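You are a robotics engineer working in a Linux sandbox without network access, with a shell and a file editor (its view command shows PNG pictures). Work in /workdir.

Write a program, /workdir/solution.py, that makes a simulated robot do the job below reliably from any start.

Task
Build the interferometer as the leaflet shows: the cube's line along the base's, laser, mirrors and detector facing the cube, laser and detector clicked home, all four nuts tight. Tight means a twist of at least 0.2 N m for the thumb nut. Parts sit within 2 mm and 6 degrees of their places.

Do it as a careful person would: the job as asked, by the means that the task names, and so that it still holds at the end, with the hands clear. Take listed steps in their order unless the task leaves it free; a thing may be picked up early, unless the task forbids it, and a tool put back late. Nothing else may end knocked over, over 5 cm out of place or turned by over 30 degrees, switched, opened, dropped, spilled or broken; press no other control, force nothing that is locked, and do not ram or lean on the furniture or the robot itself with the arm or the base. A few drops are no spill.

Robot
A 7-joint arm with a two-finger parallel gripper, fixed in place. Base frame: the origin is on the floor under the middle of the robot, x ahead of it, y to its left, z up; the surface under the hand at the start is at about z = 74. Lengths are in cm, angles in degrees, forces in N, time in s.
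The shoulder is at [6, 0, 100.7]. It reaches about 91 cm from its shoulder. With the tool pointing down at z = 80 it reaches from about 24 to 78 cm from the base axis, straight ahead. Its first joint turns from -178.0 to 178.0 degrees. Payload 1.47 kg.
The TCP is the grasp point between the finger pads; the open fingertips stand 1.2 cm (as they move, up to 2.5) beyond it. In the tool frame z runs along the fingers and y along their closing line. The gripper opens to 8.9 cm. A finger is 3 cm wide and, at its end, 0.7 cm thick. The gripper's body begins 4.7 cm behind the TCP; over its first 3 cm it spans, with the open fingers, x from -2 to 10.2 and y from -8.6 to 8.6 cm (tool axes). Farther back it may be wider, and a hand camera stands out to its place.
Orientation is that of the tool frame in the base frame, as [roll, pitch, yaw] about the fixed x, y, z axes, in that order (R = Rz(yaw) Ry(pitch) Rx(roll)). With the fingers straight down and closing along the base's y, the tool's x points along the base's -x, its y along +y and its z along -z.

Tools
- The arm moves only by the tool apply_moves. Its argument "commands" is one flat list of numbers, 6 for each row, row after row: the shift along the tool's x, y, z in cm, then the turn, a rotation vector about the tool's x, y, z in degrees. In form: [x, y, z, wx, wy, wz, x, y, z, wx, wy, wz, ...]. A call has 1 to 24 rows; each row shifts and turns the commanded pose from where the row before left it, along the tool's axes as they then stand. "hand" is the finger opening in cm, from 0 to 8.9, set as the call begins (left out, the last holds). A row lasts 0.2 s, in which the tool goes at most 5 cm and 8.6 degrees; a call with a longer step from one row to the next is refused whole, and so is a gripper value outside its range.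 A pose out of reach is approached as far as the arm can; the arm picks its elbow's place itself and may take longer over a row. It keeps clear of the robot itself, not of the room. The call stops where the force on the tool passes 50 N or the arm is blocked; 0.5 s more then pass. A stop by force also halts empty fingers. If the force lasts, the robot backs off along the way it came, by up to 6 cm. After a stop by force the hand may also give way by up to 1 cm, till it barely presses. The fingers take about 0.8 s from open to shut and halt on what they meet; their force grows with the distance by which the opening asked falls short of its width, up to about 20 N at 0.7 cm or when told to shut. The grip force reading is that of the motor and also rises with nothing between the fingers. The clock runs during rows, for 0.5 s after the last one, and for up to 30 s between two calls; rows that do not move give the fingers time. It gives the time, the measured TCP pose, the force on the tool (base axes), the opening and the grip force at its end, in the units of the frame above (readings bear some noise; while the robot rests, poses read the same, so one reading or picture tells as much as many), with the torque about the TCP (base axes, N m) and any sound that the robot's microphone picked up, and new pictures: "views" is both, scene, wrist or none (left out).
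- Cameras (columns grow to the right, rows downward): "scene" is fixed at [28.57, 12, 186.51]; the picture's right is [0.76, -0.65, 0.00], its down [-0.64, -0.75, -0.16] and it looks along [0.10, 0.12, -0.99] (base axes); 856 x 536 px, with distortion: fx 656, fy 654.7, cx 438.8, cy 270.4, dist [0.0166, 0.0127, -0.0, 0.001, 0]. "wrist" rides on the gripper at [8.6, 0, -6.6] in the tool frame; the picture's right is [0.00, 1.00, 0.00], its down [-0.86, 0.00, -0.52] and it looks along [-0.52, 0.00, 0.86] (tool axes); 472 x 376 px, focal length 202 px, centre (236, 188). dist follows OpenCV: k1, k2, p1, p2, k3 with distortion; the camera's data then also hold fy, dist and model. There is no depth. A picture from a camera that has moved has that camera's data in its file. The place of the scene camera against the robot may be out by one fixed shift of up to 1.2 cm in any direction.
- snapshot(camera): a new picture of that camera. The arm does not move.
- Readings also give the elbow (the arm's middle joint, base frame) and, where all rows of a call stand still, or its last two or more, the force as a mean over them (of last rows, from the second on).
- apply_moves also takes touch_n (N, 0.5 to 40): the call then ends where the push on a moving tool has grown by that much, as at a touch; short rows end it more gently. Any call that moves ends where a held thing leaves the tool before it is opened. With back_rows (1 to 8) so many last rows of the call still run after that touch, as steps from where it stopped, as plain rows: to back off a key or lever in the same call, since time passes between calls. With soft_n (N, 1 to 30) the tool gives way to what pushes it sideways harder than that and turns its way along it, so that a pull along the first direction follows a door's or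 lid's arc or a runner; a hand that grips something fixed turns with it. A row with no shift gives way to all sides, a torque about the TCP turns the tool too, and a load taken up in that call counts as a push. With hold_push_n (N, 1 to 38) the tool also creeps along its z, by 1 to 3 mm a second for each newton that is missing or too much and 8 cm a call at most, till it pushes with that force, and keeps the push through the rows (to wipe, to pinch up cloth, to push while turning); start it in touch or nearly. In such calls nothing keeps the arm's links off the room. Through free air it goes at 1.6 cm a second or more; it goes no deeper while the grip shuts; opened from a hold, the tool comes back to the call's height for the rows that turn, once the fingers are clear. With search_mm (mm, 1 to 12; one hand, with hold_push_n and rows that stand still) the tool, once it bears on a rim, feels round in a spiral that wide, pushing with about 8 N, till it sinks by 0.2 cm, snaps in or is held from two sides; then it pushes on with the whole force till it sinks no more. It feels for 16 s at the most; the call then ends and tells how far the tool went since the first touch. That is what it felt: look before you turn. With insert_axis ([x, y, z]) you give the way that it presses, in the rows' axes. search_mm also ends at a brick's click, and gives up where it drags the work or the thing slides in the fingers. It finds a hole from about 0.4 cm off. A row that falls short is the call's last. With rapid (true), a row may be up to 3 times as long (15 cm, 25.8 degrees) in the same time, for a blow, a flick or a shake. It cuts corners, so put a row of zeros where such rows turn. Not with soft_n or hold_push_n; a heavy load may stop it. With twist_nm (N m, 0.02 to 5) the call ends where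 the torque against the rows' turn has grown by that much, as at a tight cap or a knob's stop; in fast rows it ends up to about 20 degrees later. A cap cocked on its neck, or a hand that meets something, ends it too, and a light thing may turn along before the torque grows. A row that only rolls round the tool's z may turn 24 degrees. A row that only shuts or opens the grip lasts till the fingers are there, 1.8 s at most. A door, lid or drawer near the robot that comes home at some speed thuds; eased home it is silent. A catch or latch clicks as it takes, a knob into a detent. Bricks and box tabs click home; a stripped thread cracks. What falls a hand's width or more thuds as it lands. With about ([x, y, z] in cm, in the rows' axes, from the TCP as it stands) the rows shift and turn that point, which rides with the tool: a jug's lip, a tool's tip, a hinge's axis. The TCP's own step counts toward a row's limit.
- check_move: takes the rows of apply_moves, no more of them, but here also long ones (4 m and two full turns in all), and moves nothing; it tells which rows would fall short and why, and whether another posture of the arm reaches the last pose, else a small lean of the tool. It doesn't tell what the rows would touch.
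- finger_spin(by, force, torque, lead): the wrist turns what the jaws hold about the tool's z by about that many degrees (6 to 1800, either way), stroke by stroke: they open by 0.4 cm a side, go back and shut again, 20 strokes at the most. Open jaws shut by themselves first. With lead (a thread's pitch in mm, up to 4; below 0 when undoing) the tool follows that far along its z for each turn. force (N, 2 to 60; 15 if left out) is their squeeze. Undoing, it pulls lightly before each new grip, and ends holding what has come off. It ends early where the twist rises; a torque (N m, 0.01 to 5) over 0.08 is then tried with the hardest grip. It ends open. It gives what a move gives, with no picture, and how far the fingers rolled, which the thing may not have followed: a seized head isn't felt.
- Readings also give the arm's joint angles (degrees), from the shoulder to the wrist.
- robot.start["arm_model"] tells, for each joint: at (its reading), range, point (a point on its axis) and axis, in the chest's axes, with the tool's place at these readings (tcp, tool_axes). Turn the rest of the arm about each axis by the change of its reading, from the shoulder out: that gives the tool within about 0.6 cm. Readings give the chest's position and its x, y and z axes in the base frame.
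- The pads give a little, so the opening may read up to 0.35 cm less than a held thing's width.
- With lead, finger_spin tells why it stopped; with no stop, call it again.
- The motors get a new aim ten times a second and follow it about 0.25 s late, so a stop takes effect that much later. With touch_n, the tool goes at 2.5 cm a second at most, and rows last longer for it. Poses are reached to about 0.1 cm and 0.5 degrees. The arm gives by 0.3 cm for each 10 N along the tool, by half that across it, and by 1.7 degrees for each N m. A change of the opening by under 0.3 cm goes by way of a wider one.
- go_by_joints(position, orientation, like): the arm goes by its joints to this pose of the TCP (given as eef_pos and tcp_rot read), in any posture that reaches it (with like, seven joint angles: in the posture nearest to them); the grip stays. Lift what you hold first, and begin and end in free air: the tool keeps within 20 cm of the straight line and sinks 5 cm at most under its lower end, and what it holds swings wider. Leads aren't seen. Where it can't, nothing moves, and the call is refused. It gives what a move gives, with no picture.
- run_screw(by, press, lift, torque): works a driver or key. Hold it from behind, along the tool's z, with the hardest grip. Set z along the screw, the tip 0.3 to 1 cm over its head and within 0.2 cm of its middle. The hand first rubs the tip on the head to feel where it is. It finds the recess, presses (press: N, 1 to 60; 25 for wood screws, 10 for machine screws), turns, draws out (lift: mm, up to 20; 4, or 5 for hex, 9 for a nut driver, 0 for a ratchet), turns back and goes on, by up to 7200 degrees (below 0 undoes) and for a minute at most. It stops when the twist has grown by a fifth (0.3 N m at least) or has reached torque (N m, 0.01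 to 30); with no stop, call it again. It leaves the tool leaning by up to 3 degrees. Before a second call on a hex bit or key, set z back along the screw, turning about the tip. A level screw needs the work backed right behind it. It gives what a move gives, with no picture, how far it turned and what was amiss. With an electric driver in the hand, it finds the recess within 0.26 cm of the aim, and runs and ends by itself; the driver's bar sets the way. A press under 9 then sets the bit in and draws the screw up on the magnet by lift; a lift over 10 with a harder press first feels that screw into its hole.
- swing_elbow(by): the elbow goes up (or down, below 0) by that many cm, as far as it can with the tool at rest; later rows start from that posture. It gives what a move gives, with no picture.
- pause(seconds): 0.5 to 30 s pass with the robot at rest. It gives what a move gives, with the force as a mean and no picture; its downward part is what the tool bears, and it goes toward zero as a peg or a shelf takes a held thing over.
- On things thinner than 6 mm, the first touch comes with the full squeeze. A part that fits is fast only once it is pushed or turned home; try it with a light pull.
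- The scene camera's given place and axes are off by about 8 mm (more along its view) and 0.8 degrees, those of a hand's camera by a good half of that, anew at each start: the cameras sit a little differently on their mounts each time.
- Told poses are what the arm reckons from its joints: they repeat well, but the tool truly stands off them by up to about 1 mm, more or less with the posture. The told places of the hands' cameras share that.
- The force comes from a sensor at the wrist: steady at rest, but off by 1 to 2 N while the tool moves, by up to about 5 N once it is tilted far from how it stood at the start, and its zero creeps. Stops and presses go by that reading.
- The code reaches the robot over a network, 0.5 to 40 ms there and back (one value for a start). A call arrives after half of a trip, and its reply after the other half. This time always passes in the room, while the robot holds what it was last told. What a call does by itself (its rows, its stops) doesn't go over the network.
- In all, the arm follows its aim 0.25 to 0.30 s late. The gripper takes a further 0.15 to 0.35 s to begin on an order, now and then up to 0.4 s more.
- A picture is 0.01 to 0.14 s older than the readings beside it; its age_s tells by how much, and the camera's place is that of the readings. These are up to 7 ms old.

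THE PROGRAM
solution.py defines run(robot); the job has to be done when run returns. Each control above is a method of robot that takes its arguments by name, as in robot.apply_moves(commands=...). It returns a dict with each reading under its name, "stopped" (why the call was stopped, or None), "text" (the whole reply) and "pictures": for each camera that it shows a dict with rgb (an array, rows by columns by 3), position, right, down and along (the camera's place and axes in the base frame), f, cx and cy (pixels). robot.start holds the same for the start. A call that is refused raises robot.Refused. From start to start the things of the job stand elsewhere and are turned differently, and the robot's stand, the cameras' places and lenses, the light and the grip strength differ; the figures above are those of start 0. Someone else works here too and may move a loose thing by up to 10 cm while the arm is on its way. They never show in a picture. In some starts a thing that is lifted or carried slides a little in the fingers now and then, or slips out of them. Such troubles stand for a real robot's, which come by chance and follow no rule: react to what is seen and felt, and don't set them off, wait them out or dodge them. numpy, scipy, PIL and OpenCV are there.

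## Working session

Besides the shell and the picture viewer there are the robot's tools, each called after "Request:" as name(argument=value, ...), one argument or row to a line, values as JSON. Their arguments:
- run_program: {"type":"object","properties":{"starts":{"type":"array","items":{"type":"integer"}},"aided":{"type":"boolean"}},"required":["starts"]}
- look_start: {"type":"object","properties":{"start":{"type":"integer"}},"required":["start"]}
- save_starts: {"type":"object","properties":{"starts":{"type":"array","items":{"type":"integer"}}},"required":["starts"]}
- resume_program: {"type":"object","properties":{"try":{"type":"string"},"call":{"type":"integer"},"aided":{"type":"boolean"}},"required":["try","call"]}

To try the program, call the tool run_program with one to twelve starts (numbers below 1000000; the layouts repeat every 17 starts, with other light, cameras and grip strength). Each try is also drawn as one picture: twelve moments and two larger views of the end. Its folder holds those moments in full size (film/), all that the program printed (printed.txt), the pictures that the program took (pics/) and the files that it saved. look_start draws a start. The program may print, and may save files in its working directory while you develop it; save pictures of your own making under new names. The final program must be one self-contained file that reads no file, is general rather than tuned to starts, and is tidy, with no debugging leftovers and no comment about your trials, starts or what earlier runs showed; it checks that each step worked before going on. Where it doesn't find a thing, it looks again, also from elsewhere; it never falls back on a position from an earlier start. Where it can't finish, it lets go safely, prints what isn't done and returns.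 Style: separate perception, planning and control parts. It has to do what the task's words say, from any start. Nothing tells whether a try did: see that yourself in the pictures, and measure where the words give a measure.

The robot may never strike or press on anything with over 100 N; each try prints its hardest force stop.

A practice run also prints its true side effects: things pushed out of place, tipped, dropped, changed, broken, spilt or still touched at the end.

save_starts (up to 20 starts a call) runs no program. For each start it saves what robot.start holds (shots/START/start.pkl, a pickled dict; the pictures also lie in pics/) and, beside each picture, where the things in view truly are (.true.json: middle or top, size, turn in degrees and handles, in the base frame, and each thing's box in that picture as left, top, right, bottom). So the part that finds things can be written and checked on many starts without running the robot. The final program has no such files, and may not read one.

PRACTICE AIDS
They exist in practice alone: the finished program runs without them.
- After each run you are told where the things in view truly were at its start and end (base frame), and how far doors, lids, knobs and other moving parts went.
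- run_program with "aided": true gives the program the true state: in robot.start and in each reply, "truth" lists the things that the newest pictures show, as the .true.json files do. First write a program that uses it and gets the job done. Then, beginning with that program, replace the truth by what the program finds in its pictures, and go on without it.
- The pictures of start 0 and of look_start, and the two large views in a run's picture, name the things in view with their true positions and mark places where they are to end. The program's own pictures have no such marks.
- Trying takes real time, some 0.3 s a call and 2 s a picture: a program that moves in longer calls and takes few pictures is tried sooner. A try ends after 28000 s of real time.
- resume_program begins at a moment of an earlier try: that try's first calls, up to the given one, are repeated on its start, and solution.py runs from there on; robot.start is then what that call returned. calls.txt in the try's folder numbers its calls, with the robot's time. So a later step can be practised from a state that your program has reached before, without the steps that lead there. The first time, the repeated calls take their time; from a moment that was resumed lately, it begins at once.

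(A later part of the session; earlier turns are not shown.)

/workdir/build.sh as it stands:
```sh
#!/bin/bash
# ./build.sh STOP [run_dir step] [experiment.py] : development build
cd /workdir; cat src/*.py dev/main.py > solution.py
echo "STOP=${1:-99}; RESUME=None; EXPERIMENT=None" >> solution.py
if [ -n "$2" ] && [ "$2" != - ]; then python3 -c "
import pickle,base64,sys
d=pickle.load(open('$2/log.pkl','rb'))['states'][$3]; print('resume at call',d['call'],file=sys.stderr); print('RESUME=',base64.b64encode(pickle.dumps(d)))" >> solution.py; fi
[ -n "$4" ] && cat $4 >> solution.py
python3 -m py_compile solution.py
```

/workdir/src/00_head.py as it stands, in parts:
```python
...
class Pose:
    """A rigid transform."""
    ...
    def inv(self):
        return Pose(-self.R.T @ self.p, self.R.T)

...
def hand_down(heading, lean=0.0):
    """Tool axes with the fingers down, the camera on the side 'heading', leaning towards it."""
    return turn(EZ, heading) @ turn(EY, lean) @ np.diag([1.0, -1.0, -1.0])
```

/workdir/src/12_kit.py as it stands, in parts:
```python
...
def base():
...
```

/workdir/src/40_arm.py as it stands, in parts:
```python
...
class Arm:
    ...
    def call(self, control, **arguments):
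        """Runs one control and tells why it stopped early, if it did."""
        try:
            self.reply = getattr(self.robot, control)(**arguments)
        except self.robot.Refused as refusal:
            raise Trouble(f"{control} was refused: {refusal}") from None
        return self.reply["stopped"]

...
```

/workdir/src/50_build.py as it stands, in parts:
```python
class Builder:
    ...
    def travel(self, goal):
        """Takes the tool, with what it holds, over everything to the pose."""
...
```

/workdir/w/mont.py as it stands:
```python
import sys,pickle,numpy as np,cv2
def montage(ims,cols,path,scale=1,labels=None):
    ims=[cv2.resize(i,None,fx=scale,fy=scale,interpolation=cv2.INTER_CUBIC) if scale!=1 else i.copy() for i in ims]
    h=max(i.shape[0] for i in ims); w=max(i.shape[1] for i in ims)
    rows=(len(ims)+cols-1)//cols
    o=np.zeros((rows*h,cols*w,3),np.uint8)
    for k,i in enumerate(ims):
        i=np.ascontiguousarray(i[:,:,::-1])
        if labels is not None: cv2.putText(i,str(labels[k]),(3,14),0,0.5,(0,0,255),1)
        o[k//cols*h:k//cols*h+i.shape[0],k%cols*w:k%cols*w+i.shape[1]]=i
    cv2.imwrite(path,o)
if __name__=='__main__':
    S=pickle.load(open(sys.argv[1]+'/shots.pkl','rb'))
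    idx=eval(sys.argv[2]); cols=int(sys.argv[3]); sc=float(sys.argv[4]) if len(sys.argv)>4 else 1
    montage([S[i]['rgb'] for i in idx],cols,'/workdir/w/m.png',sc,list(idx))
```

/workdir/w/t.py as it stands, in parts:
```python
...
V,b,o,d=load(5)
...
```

```bash
cd /workdir && cat src/50_build.py dev/main.py; cat w/common.py
```

```text
class Builder:
    """Carries out the leaflet's steps."""

    CALIBRATION_VIEWS = [(0, 2, 20, -25), (0, 13, 15, 18), (80, 7, 17, 0), (155, 7, 17, 0),
                         (90, 0, 19, -30), (-80, 13, 15, 18), (-155, 7, 17, 0), (-90, 0, 19, -30)]
    SURVEYS = [[(45, 10), (42, -12), (24, -12), (25, 10), (6, -12), (0, 10), (-12, -12), (-25, 10), (-30, -12),
                (-48, -12), (-45, 10)],
               [(52, -14), (50, 6), (36, 22), (33, -3), (33, -18), (15, -18), (14, 6), (-3, -18), (-14, 6),
                (-21, -18), (-39, -18), (-35, 0), (-36, 22), (-52, 4), (-54, -14)]]

    def __init__(self, robot):
        self.arm = Arm(robot)
        self.world = self.planner = None
        self.held = None            # the transfer under way
        self.seated = {}            # step -> thing
        self.surveys = 0

    # ---- getting about

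    def travel(self, goal):
        """Takes the tool, with what it holds, over everything to the pose."""
        arm, held = self.arm, self.held
        solids = hand_solids(arm.width) + [CAMERA_POD]
        if held:
            solids += Thing(held.thing.kind, held.grasp.tool.inv()).solids
        risen, path, sunk = self.planner.route(arm.tool, arm.joints, goal, Boxes(solids), held and held.thing)
        if arm.tool.gap(risen)[0] > 0.2:
            arm.move(risen)
        arm.swing_along(path, sunk)
        if sunk.gap(goal)[0] > 0.2:
            arm.move(goal, 1.5, touch_n=12) if held else arm.move(goal, 1.5)

    def look_from_above(self, eye, heading, lean):
        """A picture from high over everything, from as near that place as the arm reaches; None if it does not."""
        kinematics, R = self.arm.kinematics, hand_down(heading, lean)
        outward = unit((eye - kinematics.shoulder) * (1, 1, 0)) * np.sign(apart(eye, kinematics.shoulder) - 50)
        for back in range(0, 24, 2):
            tool = Pose(eye - back * outward - R @ CAMERA_SEAT, R)
            q = kinematics.posture(tool)
            if q is not None:
                try:
                    self.travel(tool) if self.world else self.arm.swing_to(tool, q)
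                except Trouble as trouble:
                    print(f"Skipping a view: {trouble}.")
                    return None
                return self.arm.look()
        return None

    def look_round(self, point, count=3, distance=5.5, first=0):
        """Close pictures of a point from different sides."""
        tools = self.planner.viewpoints(point, count, distance, first)
        if self.arm.tool.gap(tools[-1])[1] < self.arm.tool.gap(tools[0])[1]:
            tools.reverse()
        views = []
        for tool in tools:
            self.travel(tool)
            if self.arm.width < WIDE_OPEN - 0.4:
                self.arm.set_hand(WIDE_OPEN)
            views.append(self.arm.look())
        return views

    # ---- finding things

    def find_base(self):
        """Finds the base and, from its dots, the camera's true seat and the bench's height."""
        arm = self.arm
        view = View(arm.reply["pictures"]["wrist"], arm.tool, arm.width, arm.optics)
        for azimuth in (20, -20, 60, -60, 0, 40, -40, None):
            likeness, pose = spot_base(view, NOMINAL_TABLE) if view else (0, None)
            if likeness > 0.45:
                views = [self.look_from_above(pose.p + turn(EZ, heading) @ (back, 0, height), heading, lean)
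                         for side, back, height, lean in self.CALIBRATION_VIEWS
                         for heading in [arm.kinematics.azimuth(pose.p) + side]]
                views = [view for view in views if view]
                try:
                    pose = calibrate(views, pose, arm.optics)
                    arm.optics.balance = white_balance(views, pose)
                    self.world = World(pose)
                    self.planner = Planner(arm.kinematics, self.world)
                    track_base(self.world, views)
                    return
                except Trouble as trouble:
                    print(f"Looking further for the base: {trouble}.")
            if azimuth is not None:
                eye = arm.kinematics.shoulder * (1, 1, 0) + turn(EZ, azimuth) @ (55, 0, NOMINAL_TABLE + 38)
                view = self.look_from_above(eye, azimuth, -25)
        raise Trouble("the base was not found")

    def survey(self):
        """Looks over the whole bench, from other places than the last time, and maps it anew."""
        world = self.world
        eyes = [world.base.pose((x, y, 25 - 3 * (self.surveys % 3))) for x, y in self.SURVEYS[self.surveys % 2]]
        views = [self.look_from_above(eye, self.arm.kinematics.azimuth(eye), -25) for eye in eyes]
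        views = [view for view in views if view]
        if not self.surveys:
            world.outline = bench_outline(views, world)
        self.surveys += 1
        track_base(world, views)
        map_bench(world, views)

    def inspect(self, point, kind):
        """Looks closely at a place; returns the thing of that kind which is there, if any."""
        world = self.world
        if kind in (WALL, LID):
            thing = world.loose(kind)[0]
            match = refit(thing, self.look_round(thing.pose.p, 3, 14 if kind is WALL else 9), world, 1.0)
            debug("large", kind.name, thing.pose.local(match.pose.p), f"q{match.quality:.2f} e{match.edges:.2f}")
            if match.quality > 0.25 and match.edges > 0.25:
                thing.pose = match.pose
                return thing
            world.things.remove(thing)
            return None
        point = np.r_[point[:2], world.support(point) + 1.3]
        views = self.look_round(point)
        identify(world, views, point, 6.5, exact=True)
        near = [thing for thing in world.loose(kind) if apart(thing.pose.p, point) < 3]
        return max(near, key=lambda thing: thing.weight, default=None)

    def search_round(self, point):
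        """A wider look round a place where a thing was lost."""
        point = np.r_[point[:2], self.world.table + 1.3]
        identify(self.world, self.look_round(point, 3, 14), point, 14)

    def locate(self, kind):
        """A thing of that kind, just seen from close by."""
        world = self.world
        for _ in range(3):
            for _ in range(6):
                believed = sorted(world.loose(kind), key=lambda thing: -thing.weight)
                leads = believed + sorted((lead for lead in world.leads if lead.kind is kind), key=lambda lead: -lead.weight)
                if not leads:
                    break
                thing = self.inspect(leads[0].pose.p, kind)
                if thing:
                    return thing
                if believed and kind in SMALL_KINDS:
                    self.search_round(leads[0].pose.p)
            print(f"The {kind.name} is not where it was thought to be; looking over the bench again.")
            self.survey()
        raise Lost(f"the {kind.name} was not found")

    # ---- handling things

    def pick(self, transfer):
        """Takes the thing, after a last look that it still lies there, and lifts it off."""
        arm, thing, grasp = self.arm, transfer.thing, transfer.grasp
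        tool = thing.pose @ grasp.tool
        self.travel(tool.shifted(-tool.R[:, 2] * Planner.APPROACH))
        match = refit(thing, [arm.look()], self.world)
        debug("last look", match.pose.p - thing.pose.p, f"{match.pose.gap(thing.pose)[1]:.1f} q{match.quality:.2f} e{match.edges:.2f}")
        if match.quality < 0.08 or match.edges < 0.2 or match.pose.gap(thing.pose)[0] > 0.35:
            raise Trouble(f"the {thing.kind.name} is no longer where it was")
        arm.set_hand(grasp.opening)
        arm.settle_at(tool.shifted(-tool.R[:, 2] * Planner.APPROACH))
        if arm.glide(tool, 0.5, touch_n=5):
            debug(arm.reply["text"])
            arm.glide(tool.shifted(-tool.R[:, 2] * Planner.APPROACH))
            raise Trouble(f"the fingers met something on their way to the {thing.kind.name}")
        arm.settle_at(tool)
        debug("at grasp", arm.tool.p - tool.p, arm.reply["ft_force"])
        arm.set_hand(0)
        debug("closed", arm.width, grasp.width, arm.reply["finger_force"], arm.reply["ft_force"])
        if abs(arm.width + 0.1 - grasp.width) > 0.35:
            arm.set_hand(grasp.opening)
            arm.glide(tool.shifted(-tool.R[:, 2] * Planner.APPROACH))
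            raise Trouble(f"the fingers did not close on the {thing.kind.name} as they should")
        self.held = transfer
        arm.move(arm.tool.raised(2.5), 0.5)
        debug("lifted", arm.width, arm.reply["ft_force"], arm.reply["wrist_torque"])

    def check_grip(self):
        """Looks how the thing sits in the fingers, and returns that picture."""
        held, view = self.held, self.arm.look()
        if self.arm.width < held.grasp.width - 0.6:
            raise Trouble(f"the {held.thing.kind.name} has slipped out")
        match = find_in_hand(held.thing, view.tool @ held.grasp.tool.inv(), view, self.world)
        held.grasp = replace(held.grasp, tool=match.pose.inv() @ view.tool)
        held.thing.pose = match.pose
        return view

    def let_go(self):
        """Opens a little and draws the fingers back."""
        arm, held = self.arm, self.held
        held.thing.pose, self.held = arm.tool @ held.grasp.tool.inv(), None
        arm.set_hand(held.grasp.width + 0.7)
        arm.move(arm.tool.shifted(-arm.tool.R[:, 2] * 2), 0.5)
        arm.move(arm.tool.shifted(-arm.tool.R[:, 2] * (Planner.APPROACH - 2)))

    def put_down(self):
        arm, held = self.arm, self.held
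        self.travel(held.goal.raised(3) @ held.grasp.tool)
        self.check_grip()
        arm.move(held.goal.raised(0.8) @ held.grasp.tool, 0.6)
        arm.glide(held.goal.raised(-0.5) @ held.grasp.tool, 0.08, touch_n=3)
        debug("put down", (arm.tool @ held.grasp.tool.inv()).p - held.goal.p, arm.reply["ft_force"], arm.reply["stopped"])
        self.let_go()

    def aim(self, seat, height):
        """Holds the thing that high over its seat, by what the camera shows of both."""
        arm, held, world = self.arm, self.held, self.world

        def tool_over_seat():
            goal = min(twins(held.thing.kind, world.base.pose @ seat), key=lambda twin: twin.gap(held.goal)[1])
            if not held.thing.kind.period:
                now = arm.tool @ held.grasp.tool.inv()
                goal = Pose(goal.p, swing(now.R[:, 2], EZ) @ now.R)
            return goal.raised(height) @ held.grasp.tool

        arm.move(tool_over_seat(), 0.8, touch_n=8)
        track_base(world, [self.check_grip()])
        arm.settle_at(tool_over_seat())
        return tool_over_seat().raised(-height)

    def insert(self, seat):
        """Lowers the held thing into or onto its seat and lets go."""
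        arm, held = self.arm, self.held
        kind = held.thing.kind
        entry = ENTRY_HEIGHTS.get(kind, RIM)
        clear = max(entry + 1.5, STUD_TOP - (seat.p[2] - kind.half[2]) + 0.8 if kind is WALL else 3.6 * (kind not in ENTRY_HEIGHTS))
        self.travel(held.goal.raised(clear) @ held.grasp.tool)
        self.aim(seat, clear)
        home = self.aim(seat, entry + 0.5)
        stopped = arm.glide(home.raised(-0.25), 0.1, touch_n=4)
        debug("lowered", arm.tool.p - home.p, arm.reply["ft_force"], stopped)
        if arm.tool.p[2] - home.p[2] > 0.22 and kind is not NUT:
            stopped = arm.call("apply_moves", commands=[0] * 12, hold_push_n=10, search_mm=3,
                               insert_axis=(-arm.tool.R[2]).tolist())
            debug("searched", arm.tool.p - home.p, arm.reply["text"])
        if kind in (LASER, DETECTOR):
            arm.call("apply_moves", commands=[0] * 30, hold_push_n=25)
            debug("pressed", arm.tool.p - home.p, arm.reply["text"])
        if kind is NUT:
            for _ in range(4):
                arm.call("finger_spin", by=1800, torque=0.3, lead=1.0)
                debug("spun", arm.tool.p - home.p, arm.reply["text"])
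                if "twist" in arm.reply["text"]:
                    break
        self.let_go()

    def is_seated(self, thing, seat):
        """Looks whether a thing sits in its seat."""
        world = self.world
        views = self.look_round((world.base.pose @ seat).p, 2, 5.5 if thing.kind in SMALL_KINDS else 12)
        track_base(world, views)
        goal = min(twins(thing.kind, world.base.pose @ seat), key=lambda twin: twin.gap(thing.pose)[1])
        match = polish(thing.kind, goal, [Sight(view, world, [thing]) for view in views])
        distance, angle = match.pose.gap(goal)
        debug("seated?", goal.local(match.pose.p), f"{angle:.1f} t{match.pose.tilt:.1f} q{match.quality:.2f} e{match.edges:.2f}")
        thing.pose, thing.built_in = goal, True
        return True

    def recover(self):
        """After a mishap: sets down what is still held, or looks for what was lost."""
        if self.held:
            raise Lost("mishap")

    def install(self, step):
        kind, seat = STEPS[step]
        for _ in range(6):
            try:
                transfer = self.planner.next_transfer(self.locate(kind), seat)
                debug("plan", transfer.thing.kind.name, transfer.final, f"lean {180 - (transfer.thing.pose @ transfer.grasp.tool).tilt:.0f}",
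                      f"w{transfer.grasp.width:.1f}/{transfer.grasp.opening:.1f} m{transfer.grasp.merit:.2f}", transfer.grasp.tool.p)
                self.pick(transfer)
                if not transfer.final:
                    self.put_down()
                    continue
                self.insert(seat)
                if self.is_seated(transfer.thing, seat):
                    self.seated[step] = transfer.thing
                    return
            except Trouble as trouble:
                print(f"Trying again: {trouble}.")
                self.recover()
        raise Lost(f"the {kind.name} could not be built in")

    def build(self):
        if not self.world:
            self.find_base()
            self.survey()
        for step in range(len(STEPS)):
            if step not in self.seated:
                self.install(step)

# ---- development harness
import pickle, time, traceback, sys, base64, os
np.set_printoptions(precision=2, suppress=True, linewidth=200)
KINDS={k.name:k for k in (*SMALL_KINDS,WALL,LID,BOARD,TRAY,LEAFLET,BASE)}
LOG=[]; CALLS=[0]; STATES={}; B=[None]; T0=time.time()
def debug(*a): print(f'[{CALLS[0]}]',*a)
def pack(b):
    w=b.world; t=lambda x:(x.kind.name,x.pose.p,x.pose.R,x.built_in,x.weight)
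    return dict(things=[t(x) for x in w.things],leads=[t(x) for x in w.leads],outline=w.outline,table=w.table,corr=(b.arm.optics.correction.p,b.arm.optics.correction.R),bal=b.arm.optics.balance,
      seated={k:w.things.index(v) for k,v in b.seated.items() if v in w.things},surveys=b.surveys,held=b.held and (w.things.index(b.held.thing) if b.held.thing in w.things else None,b.held.grasp.tool.p,b.held.grasp.tool.R,b.held.grasp.width))
def unpack_world(d):
    t=lambda x:Thing(KINDS[x[0]],Pose(x[1],x[2]),x[3],x[4]); th=[t(x) for x in d['things']]
    w=World(th[0].pose); w.things=th; w.base=th[0]; w.leads=[t(x) for x in d['leads']]; w.outline=d['outline']; w.table=d['table']; return w
def run(robot):
    if RESUME:
        d=pickle.loads(base64.b64decode(RESUME)); robot.start.setdefault('arm_model',d['arm_model']); robot.start.setdefault('chest position',d['chest']); CALLS[0]=d['call']
    b=B[0]=Builder(robot); extra=dict(arm_model=robot.start['arm_model'],chest=robot.start['chest position'])
    if RESUME:
        b.world=unpack_world(d); b.planner=Planner(b.arm.kinematics,b.world); b.arm.optics.correction=Pose(*d['corr']); b.arm.optics.balance=d['bal']; b.seated={k:b.world.things[v] for k,v in d['seated'].items()}; b.surveys=d['surveys']
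    call0,look0,inst0=Arm.call,Arm.look,Builder.install
    def call(s,c,**k):
        r=call0(s,c,**k); CALLS[0]+=1; return r
    def look(s):
        v=look0(s); f=sys._getframe(1); pic={k:x for k,x in s.reply['pictures']['wrist'].items() if k!='rgb'}
        LOG.append(dict(call=CALLS[0],tag=f.f_code.co_name+'<'+f.f_back.f_code.co_name,pic=pic,png=cv2.imencode('.png',v.rgb)[1],tool=(v.tool.p,v.tool.R),width=v.width,state=b.world and pack(b))); return v
    def inst(s,step):
        STATES[step]=dict(pack(s),call=CALLS[0],**extra); debug('==== step',step,STEPS[step][0].name,'t',round(s.arm.reply['t']),'real',round(time.time()-T0))
        if step>=STOP: raise Lost('stop')
        return inst0(s,step)
    Arm.call,Arm.look,Builder.install=call,look,inst
    try: EXPERIMENT(b) if EXPERIMENT else b.build()
    except Exception: print(traceback.format_exc()[-900:])
    debug('==== end t',round(b.arm.reply['t']),'real',round(time.time()-T0))
    pickle.dump(dict(log=LOG,states=STATES),open('log.pkl','wb'))
import pickle,time,sys
sys.path.insert(0,'/workdir/w')
from mont import montage
np.set_printoptions(precision=2,suppress=True,linewidth=170)
def load(s):
    d=pickle.load(open(f'/workdir/data/s{s}.pkl','rb')); o=Optics(Pose(*d['corr'])); V={}
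    for l in d['log']: V.setdefault(l['tag'],[]).append(View(l['pic'],Pose(*l['tool']),l['width'],o))
    return V,Pose(*d['base']),o,d
TRUTH=pickle.load(open('/workdir/data/truth.pkl','rb'))
NAMES={'beam splitter cube':CUBE,'aperture slide':APERTURE,'lens slide':LENS,'mirror mount':MIRROR,'wave plate slide':WAVE_PLATE,'filter slide':FILTER,'drying cartridge':CARTRIDGE,'housing wall':WALL,'clear lid':LID,'corner sleeve':SLEEVE,'laser module':LASER,'detector module':DETECTOR,'thumb nut':NUT}
def truth_pose(e):
    k=NAMES[e['name']]; c=np.array(e['centre'],float)-[0,0,0.05]; y=e['yaw'] or 0
    if k is MIRROR: P=level(c,y+180); P.p+=0.2*P.R[:,0]
    elif k is DETECTOR: P=level(c,y+90); P.p-=0.1*P.R[:,0]
    elif k is LID: P=level(c,y); P.p[2]=e['foot_top_z'][0]+0.2
    else: P=level(c,y)
    return k,P
def mosaic(views,b,x0,x1,y0,y1,z,cell):
    x,y=np.meshgrid(np.arange(x0,x1,cell),np.arange(y1,y0,-cell)); g=b(np.dstack([x,y,np.full(x.shape,z)]))
    tot=np.zeros(x.shape+(3,)); w=np.zeros(x.shape)+1e-12
    for v in views:
        k=v.sample((v.hand_depth>99).astype(np.float32),g)*(np.sum((g-v.camera.p)**2,2)/600)**-8
        tot+=k[...,None]*v.sample(v.tone,g); w+=k
    return np.clip(tot/w[...,None],0,255).astype(np.uint8)
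KINDS={k.name:k for k in (CUBE,MIRROR,DETECTOR,LASER,CARTRIDGE,LENS,APERTURE,FILTER,WAVE_PLATE,SLEEVE,NUT,WALL,LID,BOARD,TRAY,LEAFLET)}
def load_world(s):
    V,b,o,d=load(s); o.balance=white_balance(V['base'],b); W=World(b); W.outline,th=pickle.load(open(f'/workdir/data/big{s}.pkl','rb'))
    W.things+=[Thing(KINDS[n],Pose(p,R)) for n,p,R in th]
    return V,W
def draw(im,v,shape,P,col=(0,255,0),sc=1,off=(0,0)):
    e=shape.edges@P.R.T; pts=e[:,0]+P.p; f=np.einsum('nkj,nj->nk',e[:,2:],unit(v.camera.p-pts))
    ok=np.where(shape.smooth,f[:,0]*f[:,1]<0,f.max(1)>0.05)
    for u,w in (v.project(pts[ok])-off+0.5)*sc-0.5:
        if 0<=u<im.shape[1]-1 and 0<=w<im.shape[0]-1: im[int(w+.5),int(u+.5)]=col
def crop(v,p,r,size=160,things=()):
    c=v.project(p); rad=r*v.f/v.camera.local(p)[2]; sc=size/(2*rad); off=c-rad
    M=np.array([[sc,0,(0.5-off[0])*sc-0.5],[0,sc,(0.5-off[1])*sc-0.5]])
    im=np.clip(cv2.warpAffine(v.tone,M,(size,size),flags=cv2.INTER_CUBIC),0,255).astype(np.uint8)
    for sh,P,col in things: draw(im,v,sh,P,col,sc,off)
    return im
def fit_params(make,x0,inst,slack=None,reaches=(3,2,1.5,1.2,1.2),faint=7):
    """make(x)->Shape; inst=[[pose,[(view,depth)]]]. Gauss-Newton on the edge offsets, poses eliminated."""
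    x=np.array(x0,float)+0.00137; n=len(x)
    for reach in reaches:
        sh=make(x); D=[]
        for k in range(n):
            for eps in (1e-4,-1e-4):
                s2=make(x+eps*np.eye(n)[k])
                if len(s2.edges)==len(sh.edges): D.append((s2.edges[:,0]-sh.edges[:,0])/eps); break
        D=np.array(D); from scipy.spatial import cKDTree; tree=cKDTree(sh.edges[:,0]); H=np.eye(n)*4; g=np.zeros(n); res=[]
        for it in inst:
            if slack is not None: it[0]=fit_edges(sh,it[0],it[1],slack,reaches=(reach,),faint=faint)[0]
            P=it[0]; J=[];O=[];Wt=[]
            for v,dep in it[1]:
                pts,ac,of,st=match_edges(v,sh,P,reach,dep)
                if not len(pts): continue
                idx=tree.query(P.local(pts))[1]; c=v.camera; lo=c.local(pts)
                sl=np.c_[ac,-(ac*lo[:,:2]).sum(1)/lo[:,2]]*v.f/lo[:,2:]@c.R.T
                J.append(np.c_[np.einsum('knj,nj->nk',D[:,idx]@P.R.T,sl),sl,np.cross(pts-P.p,sl)]); O.append(of); Wt.append(np.clip((st/faint-0.5)/1.5,0,1)/(1+(of/(0.4*reach))**2))
            if not J: continue
            J=np.vstack(J);O=np.concatenate(O);Wt=np.concatenate(Wt); A=J.T*Wt@J; bb=J.T*Wt@O; res.append(O[Wt>0.2])
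            if slack is None: H+=A[:n,:n]; g+=bb[:n]
            else:
                Ci=np.linalg.inv(A[n:,n:]+np.diag(1/np.r_[slack[:3],np.radians(slack[3:])]**2)); H+=A[:n,:n]-A[:n,n:]@Ci@A[n:,:n]; g+=bb[:n]-A[:n,n:]@Ci@bb[n:]
        x+=np.linalg.solve(H,g)
    r=np.concatenate(res); print('  x',x.round(3).tolist(),'n',len(r),'mad %.2f'%np.median(abs(r))); return x
def hd(views): return [(v,v.hand_depth) for v in views]
def load_close(s):
    L=pickle.load(open(f'/workdir/runs/005_start{s}/shots.pkl','rb')); o=Optics(); G=[]
    for p in L:
        v=View(p,Pose(p['tcp'],p['R']),p['width'],o)
        if not G or G[-1][0]!=p['tag'] or (len(G[-1][1])==4 and p['tag']!='base'): G.append((p['tag'],[]))
        G[-1][1].append(v)
    V,W=load_world(s); b=calibrate(G[0][1],W.base.pose,o); o.balance=white_balance(G[0][1],b); W.move_base(b)
    return G[1:],W
def truth_world(s):
    V,W=load_world(s); views=V['survey']+V['close']+V['base'][:2]
    try: W.things+=[Thing(KINDS[n],Pose(p,R)) for n,p,R in pickle.load(open(f'data/things{s}.pkl','rb'))]
    except FileNotFoundError:
        S=[Sight(v,W) for v in views]; n=len(W.things)
        for e in TRUTH[s]:
            k,P=truth_pose(e)
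            if k is WALL: continue
            if e['tilt']>3:
                M=examine(k,P.p,best_sights(S,P.p,3),W); P=min(M,key=lambda m:abs(m.pose.tilt-e['tilt'])//15).pose
                P.p[2]=e['foot_top_z'][0]-0.06+k.rest_height(P.R)
            W.things.append(Thing(k,P))
        for nm,p,R in pickle.load(open(f'data/small{s}.pkl','rb')):
            if nm=='nut' and all(np.linalg.norm(t.pose.p-p)>1.5 for t in W.things): W.things.append(Thing(NUT,level([p[0],p[1],W.support(p)+0.7])))
        pickle.dump([(t.kind.name,t.pose.p,t.pose.R) for t in W.things[n:]],open(f'data/things{s}.pkl','wb'))
    return W
VERBOSE=[False]
def debug(*a):
    if VERBOSE[0]: print(*a)
```

```bash
cd /workdir && ./build.sh 5 && ls runs | tail -3
```

```text
007_start14
007_start15
007_start16
```

Request:
run_program(
  starts=[1],
)

```text
start 1: the program ran to its end; ended at 422 s after 238 calls; force stops 0; side effects: ifm mirror is still touched; picture: runs/008_start1/film.png
truly, at the start (base frame, cm): beam splitter cube middle [18.2, 40.0, 75.1], turned 178.0 degrees; aperture slide middle [46.1, 53.1, 75.4], turned -173.0 degrees; lens slide middle [21.4, 69.9, 75.4], turned 177.0 degrees; mirror mount middle [32.6, 38.7, 76.2], turned -137.0 degrees; mirror mount middle [13.7, 44.7, 75.4], turned -126.0 degrees; wave plate slide middle [42.1, 43.3, 75.4], turned -127.0 degrees; filter slide middle [18.9, 63.6, 75.4], turned 153.0 degrees; drying cartridge middle [33.8, 27.0, 75.3], turned 10.0 degrees; housing wall middle [40.5, 66.2, 75.8], turned -125.0 degrees; clear lid middle [80.2, 15.6, 75.3], turned -49.0 degrees; corner sleeve middle [59.8, 48.3, 75.8], turned 160.0 degrees; corner sleeve middle [57.7, -0.9, 75.8], turned 31.0 degrees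; corner sleeve middle [73.9, -13.6, 75.8], turned -40.0 degrees; corner sleeve middle [67.1, 7.9, 76.2], turned -176.0 degrees; laser module middle [53.4, 53.7, 75.3], turned 138.0 degrees; detector module middle [46.1, 47.0, 75.4], turned 0.0 degrees
truly, at the end (base frame, cm): beam splitter cube middle [55.9, 31.0, 76.9], turned 135.0 degrees; aperture slide middle [46.1, 53.1, 75.4], turned -173.0 degrees; lens slide middle [21.4, 69.9, 75.4], turned 177.0 degrees; mirror mount middle [59.6, 27.6, 80.0], turned -44.0 degrees; mirror mount middle [59.5, 27.5, 77.2], turned -45.0 degrees; wave plate slide middle [42.1, 43.3, 75.4], turned -127.0 degrees; filter slide middle [18.9, 63.6, 75.4], turned 153.0 degrees; drying cartridge middle [33.8, 27.0, 75.3], turned 10.0 degrees; housing wall middle [40.5, 66.2, 75.8], turned -125.0 degrees; clear lid middle [80.2, 15.6, 75.3], turned -49.0 degrees; corner sleeve middle [59.8, 48.3, 75.8], turned 160.0 degrees; corner sleeve middle [57.7, -0.9, 75.8], turned 31.0 degrees; corner sleeve middle [73.9, -13.6, 75.8], turned -40.0 degrees; corner sleeve middle [67.1, 7.9, 76.2], turned -176.0 degrees; laser module middle [53.4, 53.7, 75.3], turned 138.0 degrees; detector module middle [46.1, 47.0, 75.4], turned 0.0 degrees
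s [-49.3    3.36  -0.4 ] t180 q0.70 e0.43 w5.56 [] False
[214] match wave plate [-15.84  -1.17  -0.4 ] t180 q0.50 e0.41 w4.84 ['nut 2.15', 'detector 1.78'] False
[214] match nut [  5.01 -14.79  -0.55] t90 q0.87 e0.27 w4.76 ['laser 3.03', 'cartridge 0.94', 'wave plate 0.87'] False
[214] match nut [ 23.97 -13.33  -0.15] t90 q0.81 e0.27 w4.75 ['laser 2.69', 'wave plate 0.96', 'cartridge 0.43'] False
[214] match sleeve [26.8  -8.69  0.4 ] t0 q0.48 e0.48 w4.45 ['cartridge 1.06'] False
[214] match detector [-15.4    4.29  -0.4 ] t0 q0.41 e0.50 w4.37 [] False
[214] match cartridge [ 2.59 -0.3   1.3 ] t180 q0.34 e0.34 w4.16 ['sleeve 2.32'] True
[214] match mirror [-19.22 -10.87   0.4 ] t0 q0.32 e0.42 w3.44 [] False
[214] match filter [-46.69  -2.91  -0.4 ] t180 q0.22 e0.48 w1.33 ['sleeve 0.29'] False
[214] match sleeve [-11.43   6.34  -1.  ] t90 q0.11 e0.46 w1.00 [] False
[220] match mirror [-19.46 -10.82   0.38] t0 q0.23 e0.49 w1.91 [] False
[220] plan mirror True lean 0 w2.6/3.6 m1.76 [0.   0.   1.94]
[222] last look [ 0.06 -0.01 -0.  ] 1.3 q0.49 e0.55
[228] at grasp [-0.03  0.03  0.05] [-0.5, -0.1, -0.5]
[229] closed 2.59 2.6 28.0 [-0.4, 0.2, 0.1]
[230] lifted 2.59 [-0.5, 0.0, -0.8] [0.0, -0.1, -0.01]
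[235] hand [-0.01  0.    0.  ] [ 0.    0.01 -0.01] q0.30 e0.57
[235] hand [-0.39 -0.06  0.22] [ 0.01 -6.34 -0.87] q0.37 e0.58
[235] base [-0.1   0.03  0.  ] -0.80 e0.62
Trying again: a move ended early: stopped in row 4: the force on the tool changed by as much as was asked; the commanded pose now lies on the row's line, as far along as the tool got.
^^^^^^^^^^^^^^^^^^^^
  File "solution.py", line 1663, in move
    raise Trouble(f"a move ended early: {stopped or 'it fell short'}")
<run_path>.Trouble: a move ended early: stopped in row 4: the force on the tool changed by as much as was asked; the commanded pose now lies on the row's line, as far along as the tool got

During handling of the above exception, another exception occurred:

Traceback (most recent call last):
  File "solution.py", line 2010, in run
    try: EXPERIMENT(b) if EXPERIMENT else b.build()
                                          ~~~~~~~^^
  File "solution.py", line 1978, in build
    self.install(step)
    ~~~~~~~~~~~~^^^^^^
  File "solution.py", line 2008, in inst
    return inst0(s,step)
  File "solution.py", line 1969, in install
    self.recover()
    ~~~~~~~~~~~~^^
  File "solution.py", line 1950, in recover
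    raise Lost("mishap")
<run_path>.Lost: mishap

[238] ==== end t 422 real 437
```

```bash
cd /workdir && grep -v ' match ' runs/008_start1/printed.txt | cut -c1-220 | head -120; ls runs/008_start1
```

```text
[18] base [ 0.01 -0.01  0.01] 0.16 e0.64
[40] base [0.08 0.02 0.  ] 0.17 e0.39
[40] ==== step 0 cube t 60 real 63
[46] plan cube True lean 0 w2.0/3.0 m1.48 [-0.5   0.    2.25]
[48] last look [-0.   -0.01 -0.  ] 0.3 q0.93 e0.84
[54] at grasp [-0.02 -0.01  0.07] [-0.3, 0.1, -0.1]
[55] closed 2.0 2.0 27.3 [0.0, 0.3, 0.2]
[56] lifted 2.0 [-0.4, 0.4, -0.2] [-0.06, -0.06, -0.01]
[61] hand [ 0.01 -0.02  0.  ] [-0.   -0.01 -0.03] q-0.03 e0.56
[61] hand [-0.25 -0.05  0.16] [-0.16 -5.77 -0.81] q-0.01 e0.57
[61] base [-0.09  0.01  0.  ] -0.24 e0.65
[65] hand [ 0.04 -0.03  0.  ] [-0.01 -0.01 -0.03] q0.08 e0.60
[65] hand [-0.04 -0.05  0.1 ] [-0.33 -0.86 -0.16] q0.09 e0.74
[65] base [0.01 0.03 0.  ] -0.03 e0.54
[68] lowered [ 0.03  0.01 -0.02] [-0.8, 0.3, 0.4] stopped in row 13: the force on the tool changed by as much as was asked; the commanded pose now lies on the row's line, as far along as the tool got
[76] base [-0.02 -0.03  0.  ] 0.13 e0.53
[76] seated? [ 0.04  0.02 -0.  ] 0.1 t0.0 q0.04 e0.78
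[76] ==== step 1 mirror t 126 real 126
[96] plan mirror True lean 0 w2.6/3.6 m1.76 [-0.    0.    1.94]
[98] last look [-0.03  0.01 -0.  ] 1.3 q0.29 e0.49
[104] at grasp [-0.11 -0.03  0.02] [0.0, 0.6, 0.2]
[105] closed 2.59 2.6 28.0 [-0.1, 0.6, 0.5]
[106] lifted 2.59 [0.0, 0.7, -0.2] [-0.1, 0.0, 0.0]
[111] hand [ 0.08 -0.01  0.  ] [-0.   -0.04 -0.  ] q0.25 e0.30
[111] hand [-0.25  0.02  0.28] [-0.18 -1.48 -0.18] q0.30 e0.72
[111] base [0.   0.02 0.  ] -0.06 e0.58
[115] hand [-0.   -0.01  0.  ] [-0.    0.02 -0.  ] q0.10 e0.72
[115] hand [ 0.01  0.03 -0.  ] [-0.24  0.53  0.32] q0.12 e0.58
[115] base [ 0.01 -0.03  0.  ] 0.02 e0.56
[118] lowered [ 0.11 -0.07  0.26] [-0.1, 0.7, 0.9] stopped in row 12: the force on the tool changed by as much as was asked; the commanded pose now lies on the row's line, as far along as the tool got
[119] searched [ 0.18 -0.22 -0.23] t: 211.2
eef_pos: [59.41, 27.55, 79.19]
tcp_rot: [179.9, -0.7, 134.9]
ft_force: [0.9, 3.3, 5.7]
mean force: [-1.02, 0.55, 7.61]
wrist_torque: [0.01, -0.1, 0.01]
width: 2.59
finger_force: 28.0
joint angles: [25.7, 37.0, 1.6, 94.8, -0.3, 48.3, -107.7]
elbow: [25.6, 9.61, 120.9]
joints allow a turn about the tool's z of: [310.0, -100.0]
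the tool went since the first touch: [0.03, -0.21, -0.48]
chest position: [0.0, -0.01, 100.7]
chest axes: [[1.0, 0.0, 0.0001], [0.0, 1.0, 0.0], [-0.0001, 0.0, 1.0]]
Trying again: a move ended early: it fell short.
The mirror is not where it was thought to be; looking over the bench again.
[171] base [ 0.06 -0.    0.  ] 0.82 e0.34
The mirror is not where it was thought to be; looking over the bench again.
[214] base [0.03 0.03 0.  ] -0.12 e0.37
[220] plan mirror True lean 0 w2.6/3.6 m1.76 [0.   0.   1.94]
[222] last look [ 0.06 -0.01 -0.  ] 1.3 q0.49 e0.55
[228] at grasp [-0.03  0.03  0.05] [-0.5, -0.1, -0.5]
[229] closed 2.59 2.6 28.0 [-0.4, 0.2, 0.1]
[230] lifted 2.59 [-0.5, 0.0, -0.8] [0.0, -0.1, -0.01]
[235] hand [-0.01  0.    0.  ] [ 0.    0.01 -0.01] q0.30 e0.57
[235] hand [-0.39 -0.06  0.22] [ 0.01 -6.34 -0.87] q0.37 e0.58
[235] base [-0.1   0.03  0.  ] -0.80 e0.62
Trying again: a move ended early: stopped in row 4: the force on the tool changed by as much as was asked; the commanded pose now lies on the row's line, as far along as the tool got.
^^^^^^^^^^^^^^^^^^^^
  File "solution.py", line 1663, in move
    raise Trouble(f"a move ended early: {stopped or 'it fell short'}")
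<run_path>.Trouble: a move ended early: stopped in row 4: the force on the tool changed by as much as was asked; the commanded pose now lies on the row's line, as far along as the tool got

During handling of the above exception, another exception occurred:

Traceback (most recent call last):
  File "solution.py", line 2010, in run
    try: EXPERIMENT(b) if EXPERIMENT else b.build()
                                          ~~~~~~~^^
  File "solution.py", line 1978, in build
    self.install(step)
    ~~~~~~~~~~~~^^^^^^
  File "solution.py", line 2008, in inst
    return inst0(s,step)
  File "solution.py", line 1969, in install
    self.recover()
    ~~~~~~~~~~~~^^
  File "solution.py", line 1950, in recover
    raise Lost("mishap")
<run_path>.Lost: mishap

[238] ==== end t 422 real 437
calls.txt
film
film.png
log.pkl
pics
printed.txt
solution.py
```

View /workdir/runs/008_start1/film.png

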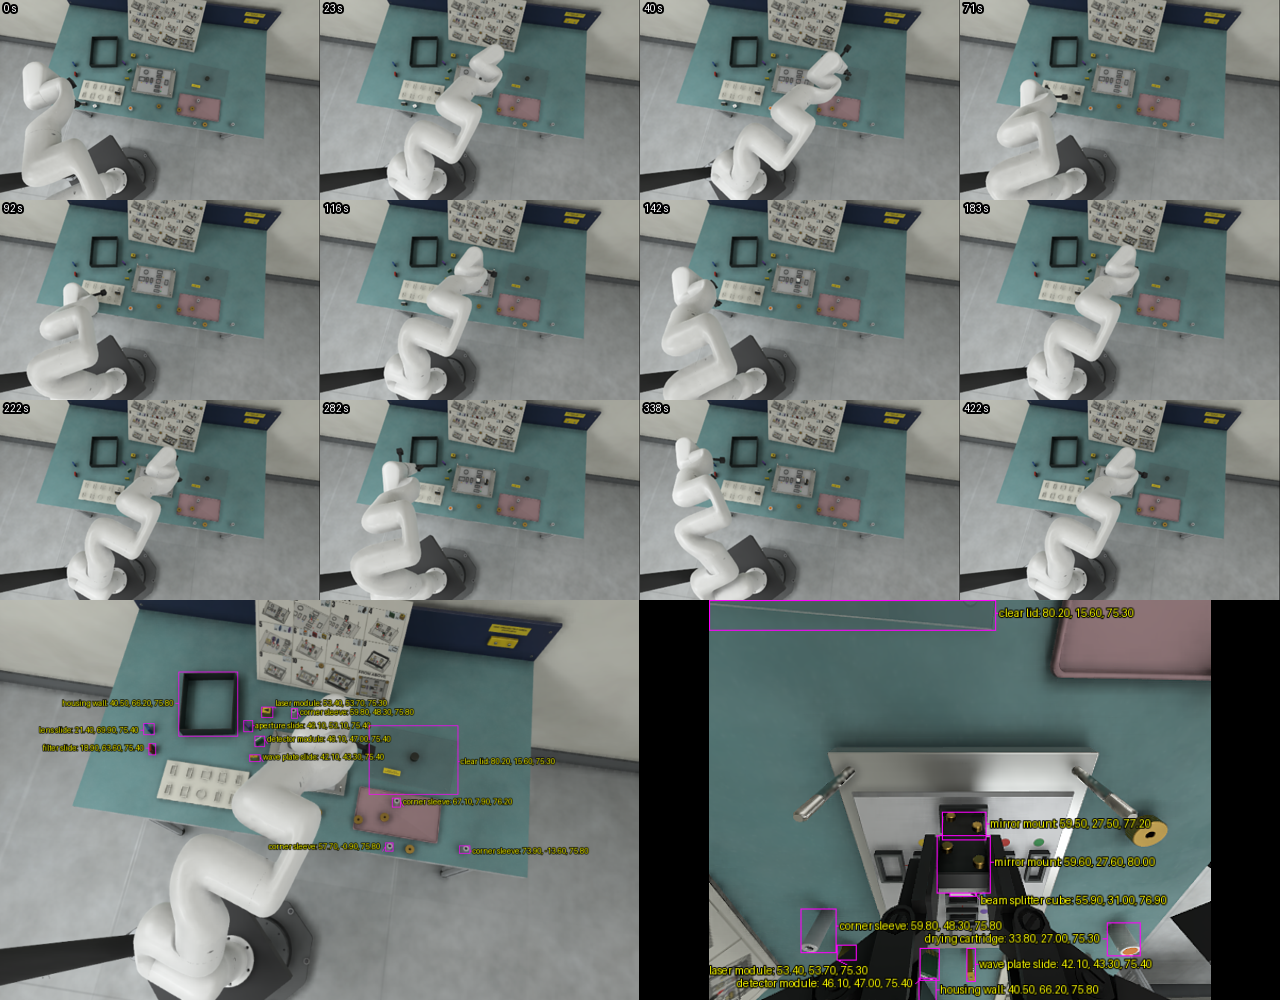

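```bash
cd /workdir && head -c 1500 runs/008_start1/calls.txt; echo; sed -n 96,122p runs/008_start1/calls.txt | cut -c1-200
cat > dev/e_track.py <<'EOF'
def EXPERIMENT(b):
    arm=b.arm
    b.travel(Pose(b.world.base.pose((0,-5,10)),hand_down(20)))
    out=open('track.txt','w')
    def step(rows,**k):
        t0=arm.tool; c=Pose()
        arm.call('apply_moves',commands=list(np.ravel(rows).astype(float)),**k)
        d=t0.inv()@arm.tool
        print(np.sum(np.reshape(rows,(-1,6)),0).round(2).tolist(),len(np.ravel(rows))//6,'->',d.p.round(2).tolist(),Rotation.from_matrix(d.R).as_rotvec(degrees=True).round(2).tolist(),file=out)
    step([0]*6); step([0]*30)
    for ax in (0,1,2):
        for s in (0.03,0.03,0.03,0.03,0.1,-0.03,-0.03,-0.03,-0.1,-0.1,1,0,-1,0):
            r=np.zeros(6); r[ax]=s; step(r)
    for s in (0.3,0.3,0.3,-0.3,-0.3,-0.3):
        step([0,0,0,0,0,s])
    for s in (0.3,0.3,0.3,-0.3,-0.3,-0.3):
        step([0,0,0,0,s,0])
    for k in range(2):
        step([[0,0,0.5,0,0,0]]*8); step([0]*6); step([0]*18); step([[0,0,-0.5,0,0,0]]*8,touch_n=5); step([0]*6)
    out.close(); print(arm.reply.keys())
EOF
./build.sh 5 runs/008_start1 1 dev/e_track.py
```

```text
1 3.3 s go_by_joints
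2 4.0 s apply_moves
3 6.0 s go_by_joints
4 6.7 s apply_moves
5 9.1 s go_by_joints
6 9.9 s apply_moves
7 12.2 s go_by_joints
8 13.0 s apply_moves
9 15.2 s go_by_joints
10 15.9 s apply_moves
11 17.4 s go_by_joints
12 18.2 s apply_moves
13 22.5 s go_by_joints
14 23.3 s apply_moves
15 25.9 s go_by_joints
16 26.6 s apply_moves
17 28.1 s go_by_joints
18 28.9 s apply_moves
19 32.7 s go_by_joints
20 33.4 s apply_moves
21 35.4 s go_by_joints
22 36.2 s apply_moves
23 37.5 s go_by_joints
24 38.3 s apply_moves
25 40.0 s go_by_joints
26 40.8 s apply_moves
27 43.0 s go_by_joints
28 43.8 s apply_moves
29 45.5 s go_by_joints
30 46.3 s apply_moves
31 48.0 s go_by_joints
32 48.8 s apply_moves
33 50.7 s go_by_joints
34 51.5 s apply_moves
35 53.1 s go_by_joints
36 53.8 s apply_moves
37 55.0 s go_by_joints
38 55.7 s apply_moves
39 58.2 s go_by_joints
40 59.7 s apply_moves
41 71.0 s go_by_joints
42 71.8 s apply_moves
43 74.5 s go_by_joints
44 75.3 s apply_moves
45 79.0 s go_by_joints
46 79.8 s apply_moves
47 86.0 s go_by_joints
48 86.8 s apply_moves
49 88.4 s apply_moves
50 89.2 s apply_moves
51 89.9 s apply_moves
52 92.3 s apply_moves
53 93.1 s apply_moves
54 93.8 s apply_moves
55 95.2 s apply_moves
56 96.8 s apply_moves
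57 97.9 s apply_moves
58 100.3 s go_by_joints
59 102.2 s apply_moves
60 102.9 s apply_moves
61 103.7 s apply_moves
62 104.6 s apply_moves
63 105.3 s apply_moves
64 107.0 s apply_moves
65 107.7 s apply_moves
66 108.6 s apply_moves
67 109.4 s apply_moves
68 112
96 162.2 s apply_moves
97 167.1 s go_by_joints
98 167.9 s apply_moves
99 169.7 s apply_moves
100 170.4 s apply_moves
101 171.2 s apply_moves
102 173.6 s apply_moves
103 174.3 s apply_moves
104 175.1 s apply_moves
105 176.5 s apply_moves
106 178.1 s apply_moves
107 179.2 s apply_moves
108 182.8 s go_by_joints
109 183.9 s apply_moves
110 184.6 s apply_moves
111 185.4 s apply_moves
112 186.3 s apply_moves
113 187.1 s apply_moves
114 188.7 s apply_moves
115 189.4 s apply_moves
116 190.3 s apply_moves
117 191.1 s apply_moves
118 194.0 s apply_moves
119 211.2 s apply_moves
120 213.1 s apply_moves
121 214.7 s apply_moves
122 215.6 s apply_movesresume at call 76
```

Request:
resume_program(
  try="runs/008_start1",
  call=76,
)

```text
start 1: the program ran to its end; ended at 185 s after 67 calls; force stops 0; side effects: none; picture: runs/009_start1/film.png
truly, at the start (base frame, cm): beam splitter cube middle [18.2, 40.0, 75.1], turned 178.0 degrees; aperture slide middle [46.1, 53.1, 75.4], turned -173.0 degrees; lens slide middle [21.4, 69.9, 75.4], turned 177.0 degrees; mirror mount middle [32.6, 38.7, 76.2], turned -137.0 degrees; mirror mount middle [13.7, 44.7, 75.4], turned -126.0 degrees; wave plate slide middle [42.1, 43.3, 75.4], turned -127.0 degrees; filter slide middle [18.9, 63.6, 75.4], turned 153.0 degrees; drying cartridge middle [33.8, 27.0, 75.3], turned 10.0 degrees; housing wall middle [40.5, 66.2, 75.8], turned -125.0 degrees; clear lid middle [80.2, 15.6, 75.3], turned -49.0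 degrees; corner sleeve middle [59.8, 48.3, 75.8], turned 160.0 degrees; corner sleeve middle [57.7, -0.9, 75.8], turned 31.0 degrees; corner sleeve middle [73.9, -13.6, 75.8], turned -40.0 degrees; corner sleeve middle [67.1, 7.9, 76.2], turned -176.0 degrees; laser module middle [53.4, 53.7, 75.3], turned 138.0 degrees; detector module middle [46.1, 47.0, 75.4], turned 0.0 degrees
truly, at the end (base frame, cm): beam splitter cube middle [55.9, 31.0, 76.9], turned 135.0 degrees; aperture slide middle [46.1, 53.1, 75.4], turned -173.0 degrees; lens slide middle [21.4, 69.9, 75.4], turned 177.0 degrees; mirror mount middle [32.6, 38.7, 76.2], turned -137.0 degrees; mirror mount middle [13.7, 44.7, 75.4], turned -126.0 degrees; wave plate slide middle [42.1, 43.3, 75.4], turned -127.0 degrees; filter slide middle [18.9, 63.6, 75.4], turned 153.0 degrees; drying cartridge middle [33.8, 27.0, 75.3], turned 10.0 degrees; housing wall middle [40.5, 66.2, 75.8], turned -125.0 degrees; clear lid middle [80.2, 15.6, 75.3], turned -49.0 degrees; corner sleeve middle [57.7, -0.9, 75.8], turned 31.0 degrees; corner sleeve middle [73.9, -13.6, 75.8], turned -40.0 degrees; corner sleeve middle [67.1, 7.9, 76.2], turned -176.0 degrees; laser module middle [53.4, 53.7, 75.3], turned 138.0 degrees; detector module middle [46.1, 47.0, 75.4], turned 0.0 degrees; thumb nut middle [62.0, 6.5, 75.1], turned 26.0 degrees
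dict_keys(['stopped', 'text', 't', 'eef_pos', 'tcp_rot', 'ft_force', 'mean force', 'wrist_torque', 'width', 'finger_force', 'joint angles', 'elbow', "joints allow a turn about the tool's z of", 'chest position', 'chest axes', 'pictures'])
[143] ==== end t 185 real 141
```

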